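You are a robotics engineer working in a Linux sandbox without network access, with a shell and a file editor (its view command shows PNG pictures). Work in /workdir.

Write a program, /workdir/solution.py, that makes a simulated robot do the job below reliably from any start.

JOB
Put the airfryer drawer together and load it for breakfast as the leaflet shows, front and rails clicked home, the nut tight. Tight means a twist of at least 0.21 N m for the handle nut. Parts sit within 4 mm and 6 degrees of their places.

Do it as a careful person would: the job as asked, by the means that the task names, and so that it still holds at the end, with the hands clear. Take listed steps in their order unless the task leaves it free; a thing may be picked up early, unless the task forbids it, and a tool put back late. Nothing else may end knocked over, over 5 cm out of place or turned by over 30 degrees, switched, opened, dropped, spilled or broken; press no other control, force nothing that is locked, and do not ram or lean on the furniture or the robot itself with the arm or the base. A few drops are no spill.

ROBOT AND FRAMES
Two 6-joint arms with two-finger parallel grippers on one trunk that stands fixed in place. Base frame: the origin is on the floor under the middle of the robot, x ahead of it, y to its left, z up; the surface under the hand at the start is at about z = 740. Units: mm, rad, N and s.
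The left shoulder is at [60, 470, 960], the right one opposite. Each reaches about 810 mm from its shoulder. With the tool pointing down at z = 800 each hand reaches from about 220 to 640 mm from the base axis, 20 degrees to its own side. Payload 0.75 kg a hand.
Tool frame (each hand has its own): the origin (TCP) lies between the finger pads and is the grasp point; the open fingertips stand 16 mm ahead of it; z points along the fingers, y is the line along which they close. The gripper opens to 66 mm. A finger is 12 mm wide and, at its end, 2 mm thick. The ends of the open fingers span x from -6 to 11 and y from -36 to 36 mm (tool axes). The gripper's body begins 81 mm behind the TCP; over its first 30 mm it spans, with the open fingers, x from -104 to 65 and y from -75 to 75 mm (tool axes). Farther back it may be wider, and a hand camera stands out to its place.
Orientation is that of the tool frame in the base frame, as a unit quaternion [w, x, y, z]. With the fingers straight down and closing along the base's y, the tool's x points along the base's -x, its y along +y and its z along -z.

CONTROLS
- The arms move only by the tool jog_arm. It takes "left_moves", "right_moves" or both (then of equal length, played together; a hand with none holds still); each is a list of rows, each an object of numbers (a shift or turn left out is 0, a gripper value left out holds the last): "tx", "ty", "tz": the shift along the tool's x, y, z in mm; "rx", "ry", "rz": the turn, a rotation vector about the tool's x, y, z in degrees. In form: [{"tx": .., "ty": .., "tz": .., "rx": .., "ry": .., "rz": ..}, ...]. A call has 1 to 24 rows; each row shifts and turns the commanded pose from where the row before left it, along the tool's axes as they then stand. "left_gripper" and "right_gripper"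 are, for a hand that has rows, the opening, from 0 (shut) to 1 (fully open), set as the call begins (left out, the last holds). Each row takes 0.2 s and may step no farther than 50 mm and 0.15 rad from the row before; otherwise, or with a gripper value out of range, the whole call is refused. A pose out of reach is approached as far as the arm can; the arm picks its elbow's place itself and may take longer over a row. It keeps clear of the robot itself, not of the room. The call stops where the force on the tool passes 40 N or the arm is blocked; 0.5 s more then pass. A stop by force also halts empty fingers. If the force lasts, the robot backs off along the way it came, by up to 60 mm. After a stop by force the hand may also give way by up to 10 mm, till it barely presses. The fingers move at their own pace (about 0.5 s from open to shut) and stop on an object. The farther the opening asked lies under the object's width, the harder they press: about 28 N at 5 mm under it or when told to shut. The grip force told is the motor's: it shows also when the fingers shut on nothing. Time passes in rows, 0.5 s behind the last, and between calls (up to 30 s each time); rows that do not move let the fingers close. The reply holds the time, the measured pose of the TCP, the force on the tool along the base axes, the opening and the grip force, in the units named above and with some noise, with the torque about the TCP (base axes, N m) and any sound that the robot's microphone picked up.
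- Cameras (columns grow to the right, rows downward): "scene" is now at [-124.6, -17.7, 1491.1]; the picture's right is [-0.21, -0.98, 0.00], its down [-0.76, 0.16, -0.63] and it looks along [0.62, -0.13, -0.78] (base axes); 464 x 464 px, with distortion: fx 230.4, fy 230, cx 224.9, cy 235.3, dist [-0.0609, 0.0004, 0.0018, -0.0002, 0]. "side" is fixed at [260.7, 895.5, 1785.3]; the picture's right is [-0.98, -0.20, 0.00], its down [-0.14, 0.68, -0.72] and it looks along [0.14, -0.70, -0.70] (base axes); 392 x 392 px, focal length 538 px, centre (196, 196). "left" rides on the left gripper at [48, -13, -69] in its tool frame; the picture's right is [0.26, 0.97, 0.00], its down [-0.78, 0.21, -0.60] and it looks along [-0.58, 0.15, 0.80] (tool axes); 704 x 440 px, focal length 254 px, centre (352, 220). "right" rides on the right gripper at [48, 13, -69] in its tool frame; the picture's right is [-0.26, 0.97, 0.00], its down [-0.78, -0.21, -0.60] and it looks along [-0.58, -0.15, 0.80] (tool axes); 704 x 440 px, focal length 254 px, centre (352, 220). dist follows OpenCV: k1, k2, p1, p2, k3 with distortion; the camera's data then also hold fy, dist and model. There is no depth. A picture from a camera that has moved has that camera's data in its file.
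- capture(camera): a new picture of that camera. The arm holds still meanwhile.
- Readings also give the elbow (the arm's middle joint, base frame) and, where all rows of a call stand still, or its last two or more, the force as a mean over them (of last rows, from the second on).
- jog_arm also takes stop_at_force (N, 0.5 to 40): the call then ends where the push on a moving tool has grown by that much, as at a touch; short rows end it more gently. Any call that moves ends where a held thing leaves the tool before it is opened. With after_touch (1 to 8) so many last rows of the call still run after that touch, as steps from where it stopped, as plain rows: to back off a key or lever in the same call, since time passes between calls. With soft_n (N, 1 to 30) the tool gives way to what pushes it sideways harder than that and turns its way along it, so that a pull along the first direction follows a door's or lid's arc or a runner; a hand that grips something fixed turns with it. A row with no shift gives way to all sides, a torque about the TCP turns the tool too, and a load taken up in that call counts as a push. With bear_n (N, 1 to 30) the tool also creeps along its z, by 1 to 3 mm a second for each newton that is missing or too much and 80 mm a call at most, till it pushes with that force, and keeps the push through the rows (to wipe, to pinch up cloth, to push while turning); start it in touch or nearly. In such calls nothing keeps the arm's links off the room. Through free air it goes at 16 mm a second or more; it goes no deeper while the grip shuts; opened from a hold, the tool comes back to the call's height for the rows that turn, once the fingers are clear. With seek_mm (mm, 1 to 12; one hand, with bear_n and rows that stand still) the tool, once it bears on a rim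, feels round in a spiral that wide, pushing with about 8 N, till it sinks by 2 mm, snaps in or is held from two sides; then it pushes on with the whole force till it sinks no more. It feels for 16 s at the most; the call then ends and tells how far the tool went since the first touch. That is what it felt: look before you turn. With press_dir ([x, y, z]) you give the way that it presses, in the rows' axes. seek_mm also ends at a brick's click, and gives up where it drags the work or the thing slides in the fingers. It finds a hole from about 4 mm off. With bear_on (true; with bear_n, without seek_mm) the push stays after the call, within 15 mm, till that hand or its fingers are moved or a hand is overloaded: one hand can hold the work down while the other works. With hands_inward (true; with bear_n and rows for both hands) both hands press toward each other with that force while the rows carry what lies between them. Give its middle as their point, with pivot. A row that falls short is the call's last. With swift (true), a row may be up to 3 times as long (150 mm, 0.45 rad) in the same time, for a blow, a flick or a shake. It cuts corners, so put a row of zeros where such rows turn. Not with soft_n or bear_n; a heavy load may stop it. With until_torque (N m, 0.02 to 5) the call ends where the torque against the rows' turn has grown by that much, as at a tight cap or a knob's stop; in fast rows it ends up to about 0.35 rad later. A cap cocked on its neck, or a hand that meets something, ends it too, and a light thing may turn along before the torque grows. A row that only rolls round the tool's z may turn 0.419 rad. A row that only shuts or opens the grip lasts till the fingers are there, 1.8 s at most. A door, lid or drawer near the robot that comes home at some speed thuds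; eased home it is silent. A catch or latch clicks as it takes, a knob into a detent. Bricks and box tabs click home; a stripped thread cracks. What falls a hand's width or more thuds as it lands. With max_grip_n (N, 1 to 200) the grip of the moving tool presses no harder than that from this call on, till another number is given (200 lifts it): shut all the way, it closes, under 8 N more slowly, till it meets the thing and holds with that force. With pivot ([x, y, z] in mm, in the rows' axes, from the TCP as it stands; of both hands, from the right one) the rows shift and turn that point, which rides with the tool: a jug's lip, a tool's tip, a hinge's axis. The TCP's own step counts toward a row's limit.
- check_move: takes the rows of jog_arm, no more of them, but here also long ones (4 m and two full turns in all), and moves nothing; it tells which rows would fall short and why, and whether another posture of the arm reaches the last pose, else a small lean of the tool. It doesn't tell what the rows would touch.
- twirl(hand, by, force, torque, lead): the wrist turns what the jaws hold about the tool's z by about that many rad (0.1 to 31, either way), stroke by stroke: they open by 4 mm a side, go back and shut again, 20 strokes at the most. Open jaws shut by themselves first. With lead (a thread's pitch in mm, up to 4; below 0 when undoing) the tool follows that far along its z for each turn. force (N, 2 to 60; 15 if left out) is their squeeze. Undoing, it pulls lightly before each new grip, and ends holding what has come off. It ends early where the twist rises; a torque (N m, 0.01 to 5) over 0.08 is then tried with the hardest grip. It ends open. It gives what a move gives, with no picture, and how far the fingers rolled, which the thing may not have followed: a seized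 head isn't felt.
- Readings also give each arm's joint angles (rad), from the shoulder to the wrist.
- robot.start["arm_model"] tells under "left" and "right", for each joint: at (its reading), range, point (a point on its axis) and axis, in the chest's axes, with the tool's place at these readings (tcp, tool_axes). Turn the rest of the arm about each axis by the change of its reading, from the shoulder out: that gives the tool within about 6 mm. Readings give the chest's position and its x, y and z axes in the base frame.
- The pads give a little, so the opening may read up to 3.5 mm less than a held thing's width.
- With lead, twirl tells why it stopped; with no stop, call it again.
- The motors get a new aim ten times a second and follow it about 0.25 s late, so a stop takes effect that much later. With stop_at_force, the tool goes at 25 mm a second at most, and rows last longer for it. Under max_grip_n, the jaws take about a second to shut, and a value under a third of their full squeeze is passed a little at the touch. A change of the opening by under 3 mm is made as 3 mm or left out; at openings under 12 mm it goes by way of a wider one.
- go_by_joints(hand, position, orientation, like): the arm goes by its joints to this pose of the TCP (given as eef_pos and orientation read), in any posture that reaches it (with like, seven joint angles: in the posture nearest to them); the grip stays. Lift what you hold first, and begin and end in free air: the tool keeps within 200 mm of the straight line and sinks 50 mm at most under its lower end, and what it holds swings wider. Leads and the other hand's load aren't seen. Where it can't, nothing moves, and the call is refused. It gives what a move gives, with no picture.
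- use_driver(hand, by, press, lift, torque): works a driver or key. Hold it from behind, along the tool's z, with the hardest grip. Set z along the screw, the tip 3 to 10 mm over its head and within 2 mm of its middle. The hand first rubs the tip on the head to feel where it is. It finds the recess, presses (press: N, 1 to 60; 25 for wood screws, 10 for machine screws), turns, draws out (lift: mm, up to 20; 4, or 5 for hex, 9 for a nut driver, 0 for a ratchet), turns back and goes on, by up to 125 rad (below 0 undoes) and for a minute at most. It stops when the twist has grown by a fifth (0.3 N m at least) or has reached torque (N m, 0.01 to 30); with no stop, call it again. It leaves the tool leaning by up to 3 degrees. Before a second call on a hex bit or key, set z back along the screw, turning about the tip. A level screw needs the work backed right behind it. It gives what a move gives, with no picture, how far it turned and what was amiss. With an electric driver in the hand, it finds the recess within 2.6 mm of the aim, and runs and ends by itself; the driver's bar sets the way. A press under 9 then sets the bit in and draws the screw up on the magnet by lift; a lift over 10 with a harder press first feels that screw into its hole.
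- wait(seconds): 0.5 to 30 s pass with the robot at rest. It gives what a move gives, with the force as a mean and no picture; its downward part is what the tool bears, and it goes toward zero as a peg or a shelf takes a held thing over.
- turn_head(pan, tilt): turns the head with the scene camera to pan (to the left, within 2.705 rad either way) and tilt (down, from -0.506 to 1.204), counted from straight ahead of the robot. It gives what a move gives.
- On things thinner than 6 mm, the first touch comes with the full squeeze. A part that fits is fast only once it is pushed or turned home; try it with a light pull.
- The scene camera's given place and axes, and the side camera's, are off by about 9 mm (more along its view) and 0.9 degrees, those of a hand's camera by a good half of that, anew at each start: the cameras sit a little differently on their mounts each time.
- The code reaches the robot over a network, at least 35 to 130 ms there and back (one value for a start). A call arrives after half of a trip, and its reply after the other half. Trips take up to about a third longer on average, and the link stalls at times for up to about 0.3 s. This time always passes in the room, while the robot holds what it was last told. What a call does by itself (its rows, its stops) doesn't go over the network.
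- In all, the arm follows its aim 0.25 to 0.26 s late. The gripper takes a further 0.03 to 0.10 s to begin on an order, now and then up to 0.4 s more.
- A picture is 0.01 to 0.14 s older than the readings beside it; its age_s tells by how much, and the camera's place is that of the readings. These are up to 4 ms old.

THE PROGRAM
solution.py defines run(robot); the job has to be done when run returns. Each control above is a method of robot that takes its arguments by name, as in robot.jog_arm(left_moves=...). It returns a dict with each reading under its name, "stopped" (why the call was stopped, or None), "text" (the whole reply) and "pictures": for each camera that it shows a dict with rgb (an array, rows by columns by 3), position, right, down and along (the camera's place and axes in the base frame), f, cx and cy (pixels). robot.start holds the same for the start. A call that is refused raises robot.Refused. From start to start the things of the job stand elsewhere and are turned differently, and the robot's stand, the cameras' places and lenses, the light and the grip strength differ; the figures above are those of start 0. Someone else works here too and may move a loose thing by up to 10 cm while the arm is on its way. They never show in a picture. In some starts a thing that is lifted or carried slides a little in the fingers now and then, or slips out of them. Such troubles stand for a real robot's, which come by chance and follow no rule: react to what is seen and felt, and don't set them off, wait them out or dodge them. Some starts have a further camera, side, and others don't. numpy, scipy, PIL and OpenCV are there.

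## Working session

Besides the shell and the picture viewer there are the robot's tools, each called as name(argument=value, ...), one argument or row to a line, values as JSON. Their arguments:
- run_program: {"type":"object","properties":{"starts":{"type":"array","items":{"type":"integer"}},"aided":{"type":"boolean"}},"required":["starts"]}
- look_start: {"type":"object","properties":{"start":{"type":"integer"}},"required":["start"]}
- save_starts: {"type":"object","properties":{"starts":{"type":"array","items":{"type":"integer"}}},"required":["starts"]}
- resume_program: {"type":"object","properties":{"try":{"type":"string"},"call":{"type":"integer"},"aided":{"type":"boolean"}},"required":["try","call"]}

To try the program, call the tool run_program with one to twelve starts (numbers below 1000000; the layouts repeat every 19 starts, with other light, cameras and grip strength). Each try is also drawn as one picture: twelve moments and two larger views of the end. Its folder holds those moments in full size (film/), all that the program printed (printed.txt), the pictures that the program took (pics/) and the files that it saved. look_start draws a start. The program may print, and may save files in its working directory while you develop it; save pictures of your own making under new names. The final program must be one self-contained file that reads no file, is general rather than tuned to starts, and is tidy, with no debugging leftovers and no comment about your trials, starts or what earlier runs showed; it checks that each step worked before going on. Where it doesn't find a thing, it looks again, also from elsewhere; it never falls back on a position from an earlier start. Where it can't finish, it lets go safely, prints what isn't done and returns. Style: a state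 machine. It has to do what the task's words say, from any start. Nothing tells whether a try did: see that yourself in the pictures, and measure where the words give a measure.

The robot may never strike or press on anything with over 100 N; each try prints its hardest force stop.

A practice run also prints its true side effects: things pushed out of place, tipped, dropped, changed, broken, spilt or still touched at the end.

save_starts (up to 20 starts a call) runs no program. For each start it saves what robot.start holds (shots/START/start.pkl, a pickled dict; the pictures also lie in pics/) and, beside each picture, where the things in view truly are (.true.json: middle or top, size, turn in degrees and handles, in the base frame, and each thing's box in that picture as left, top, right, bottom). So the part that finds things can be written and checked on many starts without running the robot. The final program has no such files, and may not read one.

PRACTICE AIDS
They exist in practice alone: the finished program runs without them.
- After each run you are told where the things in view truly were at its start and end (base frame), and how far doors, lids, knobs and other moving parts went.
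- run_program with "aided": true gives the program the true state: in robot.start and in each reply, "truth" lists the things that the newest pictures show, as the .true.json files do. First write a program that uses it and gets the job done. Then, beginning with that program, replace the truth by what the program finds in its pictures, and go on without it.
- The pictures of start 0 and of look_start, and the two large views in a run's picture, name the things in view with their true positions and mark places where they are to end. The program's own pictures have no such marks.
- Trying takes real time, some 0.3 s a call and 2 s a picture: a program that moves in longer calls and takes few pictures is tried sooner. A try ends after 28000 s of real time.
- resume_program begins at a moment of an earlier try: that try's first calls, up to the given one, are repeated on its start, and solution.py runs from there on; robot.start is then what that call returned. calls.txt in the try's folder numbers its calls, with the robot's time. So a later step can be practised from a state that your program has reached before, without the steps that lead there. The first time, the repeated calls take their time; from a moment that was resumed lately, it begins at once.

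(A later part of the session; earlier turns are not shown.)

View /workdir/view/s.png

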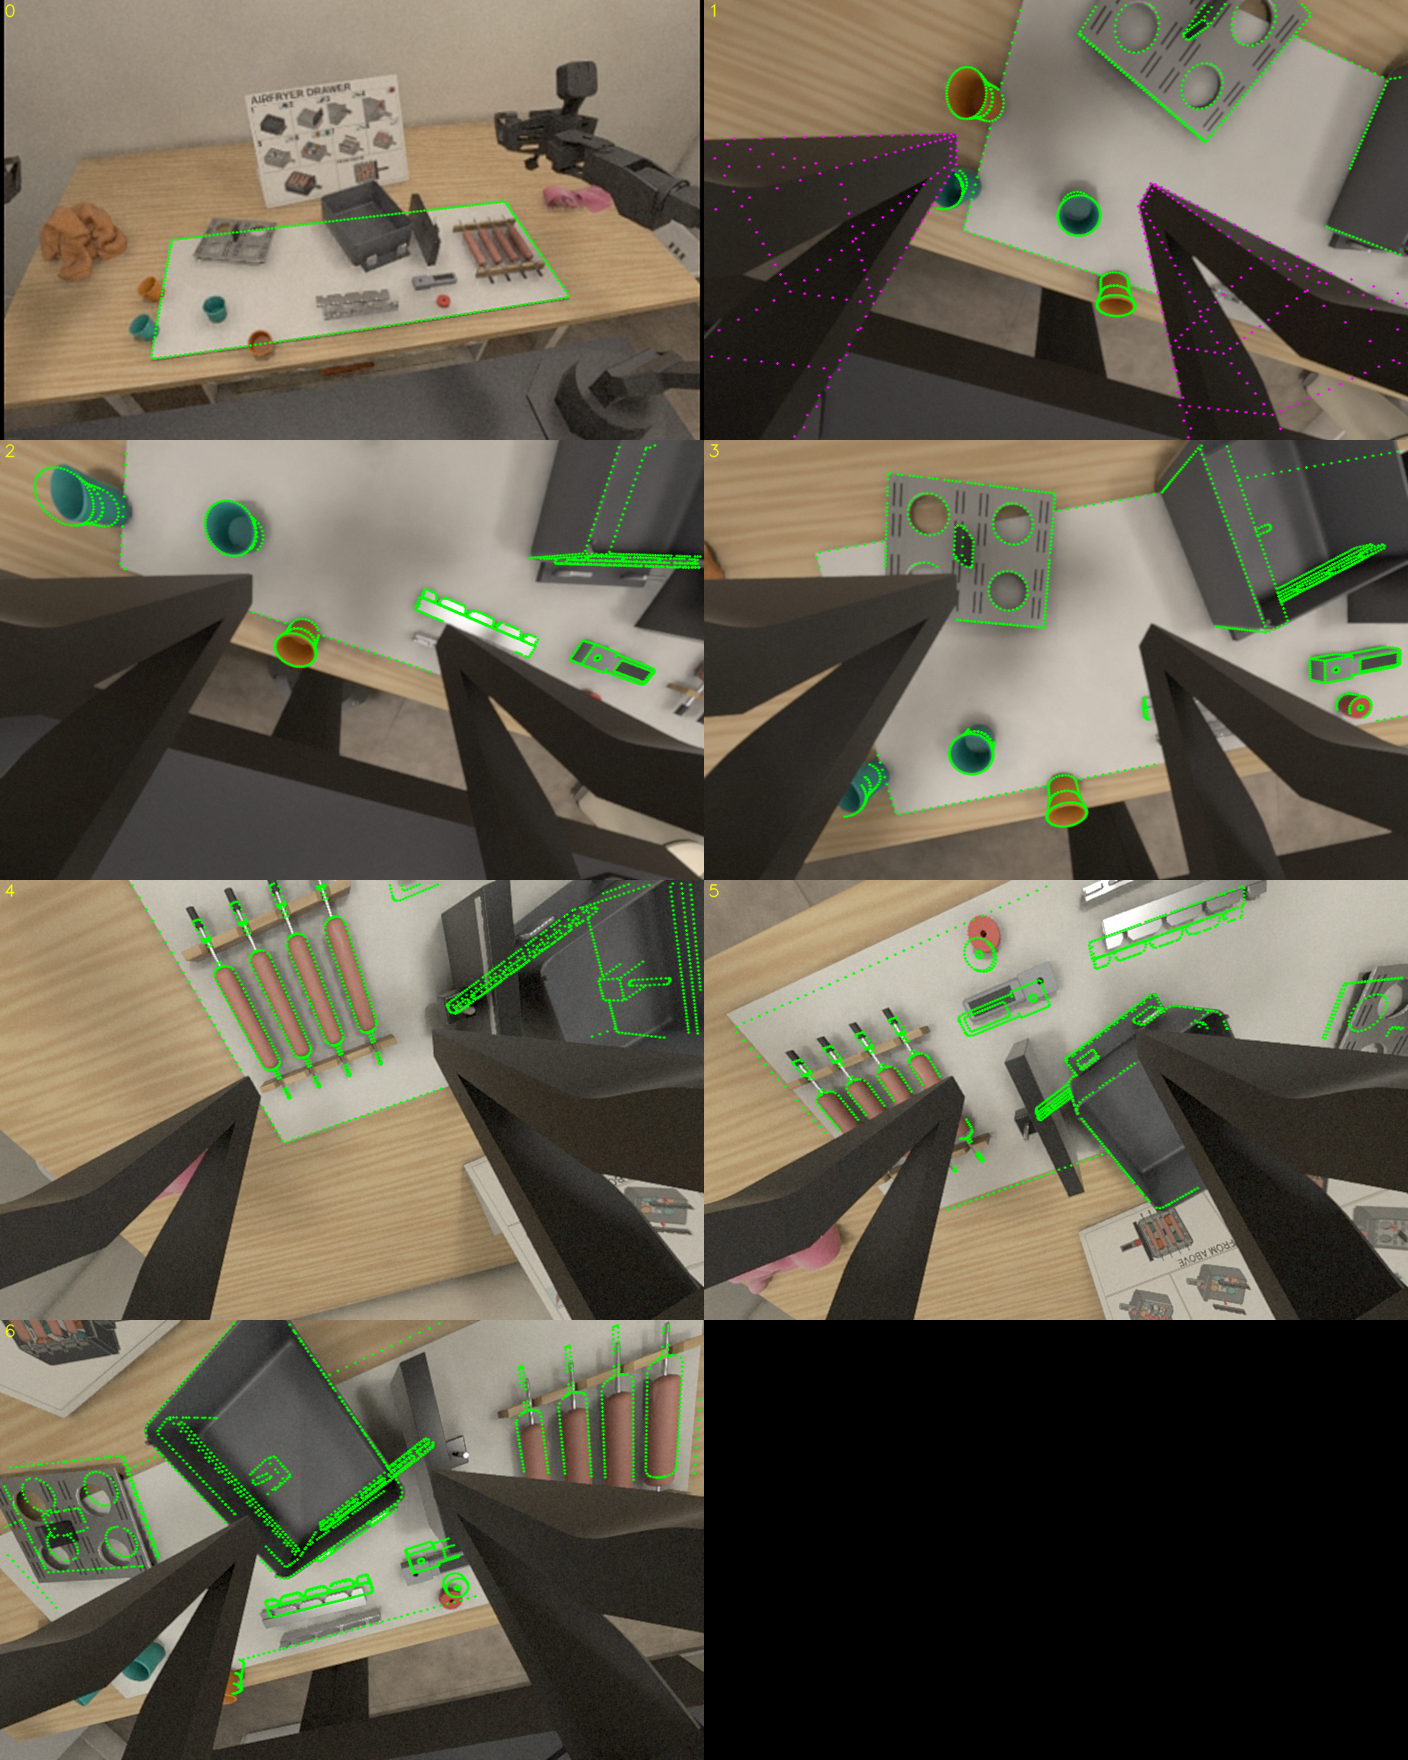

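```bash
cd /workdir; wc -l src/*.py dev/*.py; ls runs
```

```text
   98 src/a_geom.py
  132 src/b_shape.py
  125 src/c_parts.py
  150 src/d_arm.py
  149 src/e_world.py
  220 src/f_sight.py
   92 src/g_world.py
  239 src/h_find.py
    7 dev/build.py
    7 dev/crop.py
   22 dev/det0.py
  102 dev/ex.py
   21 dev/fin0.py
   71 dev/fin1.py
   84 dev/fit0.py
   10 dev/fit1.py
   17 dev/kin0.py
   32 dev/kin1.py
   13 dev/leaf.py
   35 dev/lib.py
   39 dev/ov0.py
   10 dev/plot.py
   23 dev/servo0.py
   23 dev/servo1.py
   10 dev/servo2.py
   49 dev/shapes0.py
   12 dev/sheet.py
   25 dev/t_collect.py
 1817 total
002_start0
003_start0
004_start0
005_start0
006_start0
006_start1
006_start2
006_start3
006_start4
006_start5
006_start6
006_start7
007_start0
007_start1
008_start1
008_start2
008_start3
009_start1
010_start100
010_start101
010_start102
010_start103
010_start104
010_start105
010_start106
010_start107
010_start108
010_start109
```

```bash
cd /workdir; cat src/a_geom.py src/b_shape.py src/c_parts.py
```

```text
import itertools

import cv2
import numpy as np
from scipy.spatial import ConvexHull
from scipy.spatial.transform import Rotation

DEG = np.pi / 180
UP = np.array([0., 0., 1.])


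# ---------------------------------------------------------------- poses

def rot(v):
    """Rotation matrix of a rotation vector."""
    return cv2.Rodrigues(np.asarray(v, float))[0]


def rotvec(R):
    """Rotation vector of a rotation matrix."""
    v = np.array([R[2, 1] - R[1, 2], R[0, 2] - R[2, 0], R[1, 0] - R[0, 1]]) / 2
    s, c = np.linalg.norm(v), (np.trace(R) - 1) / 2
    if s < 1e-5 and c < 0:
        return cv2.Rodrigues(np.ascontiguousarray(R))[0].ravel()
    return v * (np.arctan2(s, c) / s) if s > 1e-12 else v


def rx(a):
    c, s = np.cos(a), np.sin(a)
    return np.array([[1, 0, 0], [0, c, -s], [0, s, c]])


def ry(a):
    c, s = np.cos(a), np.sin(a)
    return np.array([[c, 0, s], [0, 1, 0], [-s, 0, c]])


def rz(a):
    c, s = np.cos(a), np.sin(a)
    return np.array([[c, -s, 0], [s, c, 0], [0, 0, 1]])


def pose(p=(0, 0, 0), R=np.eye(3)):
    T = np.eye(4)
    T[:3, :3], T[:3, 3] = R, p
    return T


def inv(T):
    return pose(-T[:3, :3].T @ T[:3, 3], T[:3, :3].T)


def apply(T, points):
    return np.asarray(points, float) @ T[:3, :3].T + T[:3, 3]


def nudge(T, d):
    """T shifted by d[:3] and turned about its own origin by d[3:], both along the base's axes."""
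    return pose(T[:3, 3] + d[:3], rot(d[3:]) @ T[:3, :3])


def between(A, B):
    """The nudge that takes A to B."""
    return np.r_[B[:3, 3] - A[:3, 3], rotvec(B[:3, :3] @ A[:3, :3].T)]


def skew(v):
    return np.array([[0, -v[2], v[1]], [v[2], 0, -v[0]], [-v[1], v[0], 0]])


def unit(v):
    v = np.asarray(v, float)
    return v / np.maximum(np.linalg.norm(v, axis=-1, keepdims=True), 1e-12)


def wrap(a, period=2 * np.pi):
    return (a + period / 2) % period - period / 2


def yaw_of(T):
    return np.arctan2(T[1, 0], T[0, 0])


def square_up(M):
    """The rotation matrix nearest to M."""
    U, _, V = np.linalg.svd(M)
    return U @ V


def from_quaternion(q):
    q = unit(q)
    return np.eye(3) + 2 * q[0] * skew(q[1:]) + 2 * skew(q[1:]) @ skew(q[1:])


def to_quaternion(R):
    v = rotvec(R)
    a = np.linalg.norm(v)
    return [float(x) for x in (np.cos(a / 2), *(unit(v) * np.sin(a / 2)))]
# ---------------------------------------------------------------- shapes

def box(x0, x1, y0, y1, z0, z1):
    return np.array(list(itertools.product((x0, x1), (y0, y1), (z0, z1))), float)


def ring(r, z, x=0., y=0., n=28):
    a = np.arange(n) * 2 * np.pi / n
    return np.c_[x + r * np.cos(a), y + r * np.sin(a), np.full(n, float(z))]


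def lathe(*steps, x=0., y=0., n=28):
    return np.vstack([ring(r, z, x, y, n) for r, z in steps])


def round_rectangle(a, b, r, z, n=5):
    t = np.linspace(0, np.pi / 2, n)
    return np.vstack([np.c_[sx * (a - r) + r * np.cos(t + k * np.pi / 2), sy * (b - r) + r * np.sin(t + k * np.pi / 2),
                            np.full(n, float(z))] for k, (sx, sy) in enumerate(((1, 1), (-1, 1), (-1, -1), (1, -1)))])


def rectangle(x0, x1, y0, y1, z):
    return np.array([(x0, y0, z), (x1, y0, z), (x1, y1, z), (x0, y1, z)], float)


def planes_of(points):
    eq = ConvexHull(points).equations
    return eq[np.unique(np.round(eq, 4), axis=0, return_index=True)[1]]


def hull_edges(points):
    """The edges of a convex solid: two ends and the normals of two faces."""
    points = np.asarray(points, float)
    hull = ConvexHull(points)
    for f, (corners, beside) in enumerate(zip(hull.simplices, hull.neighbors)):
        for k, g in enumerate(beside):
            n1, n2 = hull.equations[f, :3], hull.equations[g, :3]
            if g > f and n1 @ n2 < .99999:
                yield (*points[np.sort(np.delete(corners, k))], n1, n2)


class Shape:
    """A part as convex solids that hide what lies behind them, and as edges sampled in points.

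    Each sample has the normals of its two faces, and a tone: -1 where the part is darker than what
    lies beyond the edge, 1 where it is lighter, 0 where either may be."""

    def __init__(self, step=3.):
        self.step, self.solids, self.corners, self.skin, self.rows, self.views = step, [], [], [], [], {}

    def _sample(self, a, b, n1, n2, sharp, tone, weight):
        length = np.linalg.norm(b - a)
        n = max(1, int(round(length / self.step)))
        for k in range(n):
            self.rows.append(np.r_[a + (b - a) * (k + .5) / n, (b - a) / length, n1, n2, sharp, tone, weight, length / n])

    def block(self, points):
        """A convex solid whose edges aren't looked for."""
        self.solids.append(planes_of(points))
        self.corners.append(np.asarray(points, float))
        self.skin += [np.linspace(a, b, int(np.linalg.norm(b - a) / self.step) + 2) for a, b, _, _ in hull_edges(points)]
        return self

    def outline(self, points, tone=0, crease=.5, weight=1.):
        """The edges of a convex solid that hides nothing."""
        for a, b, n1, n2 in hull_edges(points):
            self._sample(a, b, n1, n2, crease * (n1 @ n2 < .6), tone, weight)
        return self

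    def solid(self, points, **how):
        return self.block(points).outline(points, **how)

    def mark(self, loop, normal=UP, tone=0, weight=1.):
        """A convex loop on a face: a hole's rim or a patch of another colour."""
        loop, normal = np.asarray(loop, float), np.asarray(normal, float)
        for a, b in zip(loop, np.roll(loop, -1, 0)):
            out = unit(np.cross(b - a, normal))
            out *= np.sign(out @ (a - loop.mean(0)))
            self._sample(a, b, normal, out, -1, tone, weight)
        return self

    def done(self):
        rows = np.array(self.rows).reshape(-1, 16)
        buried = np.zeros(len(rows), bool)
        for eq in self.solids:
            for own, other in ((rows[:, 6:9], rows[:, 9:12]), (rows[:, 9:12], rows[:, 6:9])):
                beyond = rows[:, :3] + .6 * unit(other - own * np.sum(own * other, 1, keepdims=True)) - .03 * own
                depth = (beyond @ eq[:, :3].T + eq[:, 3]).max(1)
                flush = (depth < 0) & (((beyond + .15 * own) @ eq[:, :3].T + eq[:, 3]).max(1) > 0)
                buried |= flush & (rows[:, 12] >= 0)
            buried |= (rows[:, :3] @ eq[:, :3].T + eq[:, 3]).max(1) < -.1
        rows = rows[~buried]
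        self.point, self.along, self.n1, self.n2 = (rows[:, k:k + 3] for k in (0, 3, 6, 9))
        self.sharp, self.tone, self.weight, self.length = rows[:, 12:].T
        self.balls = [(c.mean(0), np.linalg.norm(c - c.mean(0), axis=1).max()) for c in self.corners]
        self.all, skin = np.vstack(self.corners), np.vstack(self.skin)
        self.skin = skin[np.unique(np.round(skin / (.6 * self.step)), axis=0, return_index=True)[1]]
        self.low, self.high = self.all.min(0), self.all.max(0)
        self.centre = (self.low + self.high) / 2
        self.radius = np.linalg.norm(self.all - self.centre, axis=1).max()
        return self

    def hides(self, eye, points, margin=-.25):
        """Which points lie behind this shape as seen from eye (all in the shape's frame)."""
        hidden = np.zeros(len(points), bool)
        ray = points - eye
        way = unit(ray)
        for eq, (centre, radius) in zip(self.solids, self.balls):
            near = np.flatnonzero(np.linalg.norm(np.cross(way, centre - eye), axis=1) < radius + abs(margin))
            if len(near):
                start, slope = eq[:, :3] @ eye + eq[:, 3] - margin, ray[near] @ eq[:, :3].T
                t = -start / np.where(np.abs(slope) < 1e-9, 1e-9, slope)
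                enter = np.where(slope <= -1e-9, t, 0).max(1)
                leave = np.where(slope > -1e-9, t, 1).min(1)
                hidden[near] |= np.maximum(enter, 0) < np.minimum(leave, 1)
        return hidden

    def distance(self, points):
        """About how far points (in the shape's frame) lie outside it."""
        return np.min([(points @ eq[:, :3].T + eq[:, 3]).max(1) for eq in self.solids], axis=0)


def gap(a, A, b, B, enough=30.):
    """About how far two shapes at the poses A and B are apart, or at least enough."""
    least = enough
    if np.linalg.norm(apply(A, a.centre) - apply(B, b.centre)) < a.radius + b.radius + enough:
        for one, other, T in ((a, b, inv(B) @ A), (b, a, inv(A) @ B)):
            points = apply(T, one.skin)
            points = points[np.all((points > other.low - least) & (points < other.high + least), 1)]
            if len(points):
                least = min(least, other.distance(points).min())
    return least
# ---------------------------------------------------------------- the parts, each with its origin at its foot

TABLE_TOP, BOARD_TOP = 740., 748.
BOARD_HALF = np.array([450., 165.])


def pan_shape():
    s = Shape(4.).outline(np.vstack([round_rectangle(95 - k, 80 - k, 11.5 - k, z)
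                                     for k, z in ((7, 0), (2.1, 2.1), (0, 7), (0, 77.6))]), tone=-1)
    for k in (1, -1):
        s.block(box(-86.5, 86.5, k * 79.5, k * 77.5, 3, 77.6)).block(box(k * 94.5, k * 92.5, -71.5, 71.5, 3, 77.6))
        s.solid(box(105.5, 109.5, k * 28.2, k * 51.8, 9.8, 35.4))
        for j in (1, -1):
            s.block([(j * x, k * y, z) for x, y in ((94.5, 71.5), (91.5, 76.5), (86.5, 79.5), (86.5, 77.5), (92.5, 71.5))
                     for z in (3, 77.6)])
            s.block(box(j * 81.2, j * 84.6, k * 77, k * 80, 77.6, 83))
    return s.block(box(-92.5, 92.5, -77.5, 77.5, 2, 3)).solid(box(93, 118, -62, 62, 0, 9.8), tone=-1).done()


def front_shape():
    s = Shape(4.).solid(box(-9.8, 9.8, -85, 85, 0, 84), tone=-1).solid(box(9, 37.5, -13.5, 13.5, 22.5, 44), tone=-1)
    s.solid(lathe((2.8, 44), (2.8, 74), x=26.4, n=12), crease=0)
    return s.mark([(10, y, z) for y, z in ((-80, 72), (80, 72), (80, 79), (-80, 79))], (1, 0, 0), tone=1).done()


def handle_shape():
    shaft = np.vstack([round_rectangle(12.2 - k, 8.9 - k, 5 - k, x, n=4)[:, [2, 0, 1]] + [0, 0, 8.9]
                       for x, k in ((20, 0), (81, 0), (84.5, 1.5), (86, 4.7))])
    s = Shape(3.).solid(box(-14, 20.7, -14, 14, 0, 17.8), tone=-1).solid(shaft, tone=-1, crease=0)
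    s.mark(ring(3.7, 17.8, n=12), tone=-1).mark(ring(3.7, 0, n=12), -UP, tone=-1)
    return s.mark(rectangle(30.7, 78.7, -8, 8, 18), tone=-1).done()


def nut_shape():
    s = Shape(3.).solid(lathe((14.7, 0), (14.7, 14.7)))
    return s.mark(ring(3.2, 14.7, n=12), tone=-1).mark(ring(3.2, 0, n=12), -UP, tone=-1).done()


def plate_shape():
    s = Shape(4.).solid(box(-88, 88, -73, 73, 12, 15)).solid(box(-3.9, 3.9, -14.6, 14.6, 15, 50), tone=-1)
    for i, j in itertools.product((1, -1), repeat=2):
        s.mark(ring(21.7, 15, 45 * i, 36 * j)).block(box(78 * i, 82 * i, 63 * j, 67 * j, 0, 12))
    return s.done()


def mould_shape():
    return Shape(3.).solid(lathe((18.8, 0), (19, 22))).solid(lathe((19, 22), (24.1, 40))).done()


def rail_shape():
    s = Shape(3.).solid(box(-80, 80, -5.5, 5.5, 0, 16))
    for a, b in zip((None, -60, -20, 20, 60), (-60, -20, 20, 60, None)):
        side = [(-80, 16), (-80, 26)] if a is None else [(a + 3, 16), (a + 3, 21), (a + 7, 26)]
        side += [(80, 16), (80, 26)] if b is None else [(b - 3, 16), (b - 3, 21), (b - 7, 26)]
        s.solid([(x, y, z) for x, z in side for y in (-1.9, 1.9)])
    return s.done()


def spit_shape():
    """Unlike the other parts, a spit has its origin on its axis, which is y."""
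    def along_y(*steps, n):
        return lathe(*steps, n=n)[:, [0, 2, 1]]
    s = Shape(4.).solid(along_y((5, -60), (9, -57.5), (11, -53), (11, 53), (9, 57.5), (5, 60), n=20), crease=0)
    return s.solid(along_y((1.7, -87), (1.7, 104), n=8)).solid(along_y((4, -103.5), (4, -87), n=12), tone=-1).done()


def board_shape():
    """The board, with its origin on its top, and the two bars of the rack for the spits."""
    s = Shape(10.).solid(box(-450, 450, -165, 165, -8, 0), crease=0)
    return s.block(box(262, 428, -84, -74, 0, 23)).block(box(262, 428, 66, 76, 0, 23)).done()


def finger_shape(k):
    """The finger on the side k of the tool's y, with the grip shut."""
    def section(z, x0, x1, inner, outer):
        return [(x, k * y, z) for x in (x0, x1) for y in (inner, outer)]
    s = Shape().block(section(16, -3.4, 6.4, 0, 1.8) + section(-28, -19, 15.3, 4.3, 21))
    s.block(section(-28, -19, 15.3, 4.3, 21) + section(-40, -24, 21, 5, 32) + section(-81, -32, 24, 7, 42))
    return s.done()


def wrist_shape():
    s = Shape(10.).block(box(-104, 65, -75, 75, -111, -81)).block(box(-50, 50, -55, 55, -230, -111))
    return s.block(box(32, 66, -30, 30, -85, -62)).done()


FINGERS = {k: finger_shape(k) for k in (1, -1)}
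WRIST = wrist_shape()

# Straight edges of a finger as its camera sees them: two ends, and the way from the dark side to the light one.
FINGER_EDGES = np.array([[(6.4, .05, 16), (-3.4, .05, 16), (0, 0, 1)],
                         [(-4.02, .21, 14), (-19.67, 4.48, -30), (-1, 0, 0)],
                         [(6.86, 2.66, 14), (14.69, 19.72, -25), (1, 0, 0)],
                         [(.78, 2.21, -5), (6.51, 4.86, -33), (1, 0, 0)],
                         [(-1.05, 2.24, -5), (-9.85, 4.59, -30), (-1, 0, 0)]])


class Kind:
    """What is known beforehand of a kind of part.

    spots are points inside it, which have its colour in any picture; rests are the turns in which it can lie on a
    top, each with the period of its look about the vertical (0 where it is round)."""

    def __init__(self, shape, spots=(), rests=(), middle=None):
        self.shape, self.spots = shape, np.array(spots, float).reshape(-1, 3)
        self.middle = shape.centre if middle is None else np.array(middle, float)
        self.rests = []
        for R, period in rests:
            foot = R @ self.middle * [1, 1, 0] + UP * (shape.all @ R[2]).min()
            self.rests.append((pose(-foot, R), period * DEG))


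UPRIGHT = np.eye(3)
KINDS = {
    'board': Kind(board_shape()),
    'pan': Kind(pan_shape(), [(x, y, 30) for x in (-70, 0, 70) for y in (-55, 0, 55)], [(UPRIGHT, 360)], (0, 0, 30)),
    'front': Kind(front_shape(), [(0, y, z) for y in (-65, 0, 65) for z in (15, 55)],
                  [(UPRIGHT, 360), (ry(-90 * DEG), 360)], (0, 0, 42)),
    'handle': Kind(handle_shape(), [(x, 0, 9) for x in (12, 25, 45, 65, 78)], [(UPRIGHT, 360)]),
    'nut': Kind(nut_shape(), [(x, y, 9) for x in (-7, 7) for y in (-7, 7)], [(UPRIGHT, 0)]),
    'plate': Kind(plate_shape(), [(0, y, z) for y in (-7, 7) for z in (28, 40)], [(UPRIGHT, 180)]),
    'mould': Kind(mould_shape(), [(x, y, z) for x, y, z in ((0, 0, 8), (12, 0, 30), (-12, 0, 30), (0, 12, 30), (0, -12, 30))],
                  [(UPRIGHT, 0)]),
    'rail': Kind(rail_shape(), [(x, 0, 9) for x in (-70, -35, 0, 35, 70)], [(UPRIGHT, 180), (rx(90 * DEG), 360)]),
    'spit': Kind(spit_shape(), [(0, y, 0) for y in (-48, -24, 0, 24, 48)], [(UPRIGHT, 360)])}
```

```bash
cd /workdir; cat src/d_arm.py src/e_world.py
```

```text
# ---------------------------------------------------------------- an arm: kinematics and friction

UPPER_ARM, FOREARM, HAND = np.array([59.55, 0., 300.]), 300., 199.8
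JOINT_LOW = np.array([-3., -1.75, .1, -2.6, .12, -3.])
JOINT_HIGH = np.array([3., 1.18, 3.05, 2.6, 2.15, 3.])
DOWN = np.diag([-1., 1., -1.])
OPEN = 66.


class Trouble(Exception):
    """A step didn't go as planned."""


class Arm:
    """One arm, in the terms of its own readings. Its moves allow for the sag and the friction of its joints."""

    def __init__(self, rig, side):
        self.rig, self.side = rig, side
        self.sign = 1 if side == 'right' else -1
        self.shoulder = np.array([60., -470. * self.sign, 960.])
        self.q, self.width, self.aim, self.bias, self.in_step = None, OPEN, None, np.zeros(6), False

    def chain(self, q):
        """The tool's pose, and the axis of each joint with a point on it."""
        R0 = rz(q[0])
        R1 = R0 @ ry(q[1])
        R2 = R1 @ ry(q[2])
        R3 = R2 @ rz(q[3])
        R4 = R3 @ ry(q[4])
        elbow = self.shoulder + R1 @ UPPER_ARM
        wrist = elbow + R2[:, 2] * FOREARM
        return (pose(wrist + R4[:, 2] * HAND, R4 @ rz(q[5])),
                np.array([UP, R0[:, 1], R0[:, 1], R2[:, 2], R3[:, 1], R4[:, 2]]),
                np.array([self.shoulder, self.shoulder, elbow, wrist, wrist, wrist]))

    def forward(self, q):
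        return self.chain(q)[0]

    def stretch(self, T):
        """How far the wrist is from the shoulder with the tool at T."""
        return np.linalg.norm(T[:3, 3] - T[:3, 2] * HAND - self.shoulder)

    def solve(self, T, near=None):
        """The joint angles that put the tool at T; the rolls may pass their limits to stay near the given angles."""
        w = T[:3, 3] - T[:3, 2] * HAND - self.shoulder
        upper, offset = np.linalg.norm(UPPER_ARM), np.arctan2(UPPER_ARM[0], UPPER_ARM[2])
        bend = np.arccos(np.clip((w @ w - upper ** 2 - FOREARM ** 2) / (2 * upper * FOREARM), -1, 1))
        q0, q2 = np.arctan2(w[1], w[0]), bend + offset
        q1 = (np.arctan2(np.hypot(w[0], w[1]), w[2]) - offset
              - np.arctan2(FOREARM * np.sin(bend), upper + FOREARM * np.cos(bend)))
        M = (rz(q0) @ ry(q1 + q2)).T @ T[:3, :3]
        q = np.array([q0, q1, q2, np.arctan2(M[1, 2], M[0, 2]), np.arccos(np.clip(M[2, 2], -1, 1)),
                      np.arctan2(M[2, 1], -M[2, 0])])
        return q if near is None else near + wrap(q - near)

    def reaches(self, T, q, spare=0.):
        return self.stretch(T) < 598 - spare and np.all(q > JOINT_LOW) and np.all(q < JOINT_HIGH)

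    def read(self, reply):
        self.see(pose(reply[self.side + '_eef_pos'], from_quaternion(reply[self.side + '_orientation'])))
        self.width = reply[self.side + '_grip_width']
        self.force = np.array(reply[self.side + '_wrist_force'])

    def see(self, T):
        self.q = self.solve(T)

    def slack(self, q):
        """How far each joint's aim lies from it in the middle of its friction, and the half width of that."""
        upper, fore, hand = np.sin(q[1] + .196), np.sin(q[1] + q[2]), np.hypot(*self.forward(q)[:2, 2])
        shoulder, elbow = 21.5 * upper + 6.5 * fore + 3.3 * hand, 9 * fore + 4 * hand
        return (np.array([0, -shoulder, -elbow, 0, -3, 0]) / 1000,
                np.array([4.5, 4.6 + .38 * abs(shoulder), 6, 2.3, 1.2, 4.5]) / 1000)

    def rows_to(self, aims):
        """The rows that take the command through these joint angles."""
        rows = []
        for aim in aims:
            whole = between(self.forward(self.aim), self.forward(aim))
            n = int(max(np.linalg.norm(whole[:3]) / 45, np.linalg.norm(whole[3:]) / .14)) + 1
            for q in np.linspace(self.aim, aim, n + 1)[1:]:
                step = inv(self.forward(self.aim)) @ self.forward(q)
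                values = np.r_[step[:3, 3], rotvec(step[:3, :3]) / DEG]
                rows.append(dict(zip(('tx', 'ty', 'tz', 'rx', 'ry', 'rz'), map(float, values))))
                self.aim = q
        return rows

    def jog(self, rows, **how):
        """Plays rows; tells why they were stopped, if they were."""
        for k in range(0, len(rows), 24):
            stopped = self.rig.call('jog_arm', **{self.side + '_moves': rows[k:k + 24]}, **how)['stopped']
            if stopped:
                self.lose_step()
                return stopped
        return None

    def follow(self, path, settle=False, **how):
        """Goes through the joint angles of path. With settle, the joints end in the middle of their friction."""
        lean, last, aims = np.zeros(6), self.q, []
        for q in path:
            lean = np.clip(lean + (q - last) / .002, -1, 1)
            sag, band = self.slack(q)
            aims.append(q + sag + self.bias + band * lean)
            last = q
        if settle:
            aims += [aims[-1], aims[-1], aims[-1] - band * lean * [1, 1, 1, 0, 0, 0]]
        start = self.q
        stopped = self.jog(self.rows_to(aims), **how)
        if not stopped:
            moved = np.abs(self.q - start) > .002
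            self.bias += np.where(moved, .6, .3) * np.clip(path[-1] - self.q, -.03, .03) * [1, 1, 1, .5, .5, .5]
        return stopped

    def lose_step(self):
        """After the robot has changed the command by itself, it's taken to lie where the arm rests."""
        self.aim, self.bias, self.in_step = self.q + self.slack(self.q)[0], np.zeros(6), False

    def fall_in_step(self, q=None):
        """Gives the arm an absolute command, in free air."""
        q = self.q if q is None else q
        aim = q + self.slack(q)[0]
        T = self.forward(aim)
        like = np.insert(aim * [self.sign, 1, 1, self.sign, 1, self.sign], 2, 0)
        self.rig.call('go_by_joints', hand=self.side, position=T[:3, 3].tolist(),
                      orientation=to_quaternion(T[:3, :3]), like=like.tolist())
        self.aim, self.bias, self.in_step = aim, np.zeros(6), True

    def grip(self, width, squeeze=200.):
        self.jog([{'tz': 0}] * 2, **{self.side + '_gripper': float(np.clip(width / OPEN, 0, 1)), 'max_grip_n': squeeze})


class Rig:
    """The robot: both arms, and what its microphone has heard."""

    def __init__(self, robot):
        self.robot, self.heard = robot, ''
        self.arms = {side: Arm(self, side) for side in ('left', 'right')}
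        for arm in self.arms.values():
            arm.read(robot.start)
            arm.lose_step()

    def call(self, control, **arguments):
        try:
            reply = getattr(self.robot, control)(**arguments)
        except self.robot.Refused as refusal:
            raise Trouble(f'{control} was refused: {refusal}')
        for arm in self.arms.values():
            if arm.side + '_eef_pos' in reply:
                arm.read(reply)
        self.heard += str(reply.get('sound') or '')
        return reply
# ---------------------------------------------------------------- what is known: one Kalman filter over arms, cameras and parts

CENTRE = np.array([450., 0., 800.])


def spread(shift, turn):
    """Standard deviations of a nudge: mm and degrees, each as one number or three."""
    return np.r_[np.broadcast_to(shift, 3), np.broadcast_to(turn, 3) * DEG]


def twist(origin, R=np.eye(3)):
    """Turns a nudge about origin, along the axes R, into the same motion about CENTRE along the base's axes."""
    return np.block([[R, skew(origin - CENTRE) @ R], [np.zeros((3, 3)), R]])


class Filter:
    """The errors of all frames as one vector, and its covariance."""

    def __init__(self):
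        self.x, self.P = np.zeros(0), np.zeros((0, 0))

    def claim(self, sigma):
        n = len(self.x)
        self.x, self.P = np.pad(self.x, (0, len(sigma))), np.pad(self.P, (0, len(sigma)))
        block = slice(n, len(self.x))
        self.reset(block, sigma)
        return block

    def reset(self, block, sigma):
        self.x[block] = self.P[block] = self.P[:, block] = 0
        self.loosen(block, sigma)

    def loosen(self, block, sigma):
        self.P[block, block] += np.diag(np.square(sigma))

    def fade(self, block, keep, sigma):
        self.x[block] *= keep
        self.P[block] *= keep
        self.P[:, block] *= keep
        self.loosen(block, sigma * np.sqrt(1 - keep ** 2))


class Frame:
    """A pose that is fixed, within some error, in its parent's frame or else in the room."""

    def __init__(self, known, T, sigma, parent=None):
        self.known, self.block = known, known.claim(sigma)
        self.nominal, self.parent = T, parent

    def put(self, T, sigma, parent=None):
        self.nominal, self.parent = T, parent
        self.known.reset(self.block, sigma)

    def loosen(self, sigma):
        self.known.loosen(self.block, sigma)

    @property
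    def local(self):
        return nudge(self.nominal, self.known.x[self.block])

    @property
    def T(self):
        return self.parent.T @ self.local if self.parent else self.local

    @property
    def carried(self):
        return isinstance(self.parent, Hand) or (self.parent is not None and self.parent.carried)

    def motion(self):
        """How the frame moves about CENTRE with each entry of the filter's vector."""
        G = self.parent.motion() if self.parent else np.zeros((6, len(self.known.x)))
        G[:, self.block] += twist(self.T[:3, 3], self.parent.T[:3, :3] if self.parent else np.eye(3))
        return G


class Camera(Frame):
    white = np.full(3, 150.)


class Hand:
    """Where an arm's tool truly is: its joints have offsets and give under their load, and a rest changes as it moves."""

    DRIFT = spread(1., .3)

    def __init__(self, known, arm):
        self.known, self.arm, self.last, self.held, self.parent = known, arm, arm.q, None, None
        self.offset = known.claim(np.array([1., 1.2, 1.2, 1.5, 1.5, 2.]) * DEG)
        self.give = known.claim(np.array([.02, .5, .4, .3, .4, .2]) * DEG)
        self.drift = known.claim(self.DRIFT)
        right, down = [-.256 * arm.sign, .9667, 0], [-.7757, -.2054 * arm.sign, -.5967]
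        self.mount = pose((47.8, 12.6 * arm.sign, -69.3), square_up(np.c_[right, down, np.cross(right, down)]))
        self.camera = Camera(known, self.mount, spread(5., .4), self)

    def load(self, q):
        """Each joint's load by the arm's weight, about 1 at the most."""
        T, axes, points = self.arm.chain(q)
        weight = apply(T, (-5, 0, -100))
        return np.sum(np.cross(weight - points, -UP) * axes, 1) / [500, 500, 400, 100, 100, 10]

    def error(self, q):
        return self.known.x[self.offset] + self.known.x[self.give] * self.load(q)

    def pose_at(self, q):
        return nudge(self.arm.forward(q + self.error(q)), self.known.x[self.drift])

    def joints_for(self, T, near=None):
        """The readings at which the tool is truly at T."""
        q = self.arm.solve(nudge(T, -self.known.x[self.drift]), near)
        return q - self.error(q)

    @property
    def T(self):
        return self.pose_at(self.arm.q)

    def motion(self):
        T, axes, points = self.arm.chain(self.arm.q)
        G = np.zeros((6, len(self.known.x)))
        G[:, self.offset] = np.c_[np.cross(axes, CENTRE - points), axes].T
        G[:, self.give] = G[:, self.offset] * self.load(self.arm.q)
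        G[:, self.drift] = twist(T[:3, 3])
        return G

    def catch_up(self, unsure=0.):
        """Forgets some of the changing error, by how far the joints have gone and by what else has happened."""
        gone = np.linalg.norm((self.arm.q - self.last) * [1, 1, 1, 1, 1, .5])
        self.known.fade(self.drift, np.exp(-gone / 1.2 - unsure - .01), self.DRIFT)
        self.last = self.arm.q

    def bodies(self, T=None, width=None):
        """The shapes of the hand and their poses."""
        T, width = self.T if T is None else T, self.arm.width if width is None else width
        return [(FINGERS[k], T @ pose((0, k * width / 2, 0))) for k in (1, -1)] + [(WRIST, T)]


class Thing(Frame):
    """A part, or the board."""

    def __init__(self, known, kind, colour):
        super().__init__(known, np.eye(4), np.zeros(6))
        self.kind, self.colour, self.shape, self.found = KINDS[kind], colour, KINDS[kind].shape, False
        self.name = f'{colour} {kind}' if kind == 'mould' else kind

    @property
    def middle(self):
        return apply(self.T, self.kind.middle)

    def put(self, T, sigma, parent=None):
        super().put(T, sigma, parent)
        self.found = True
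```

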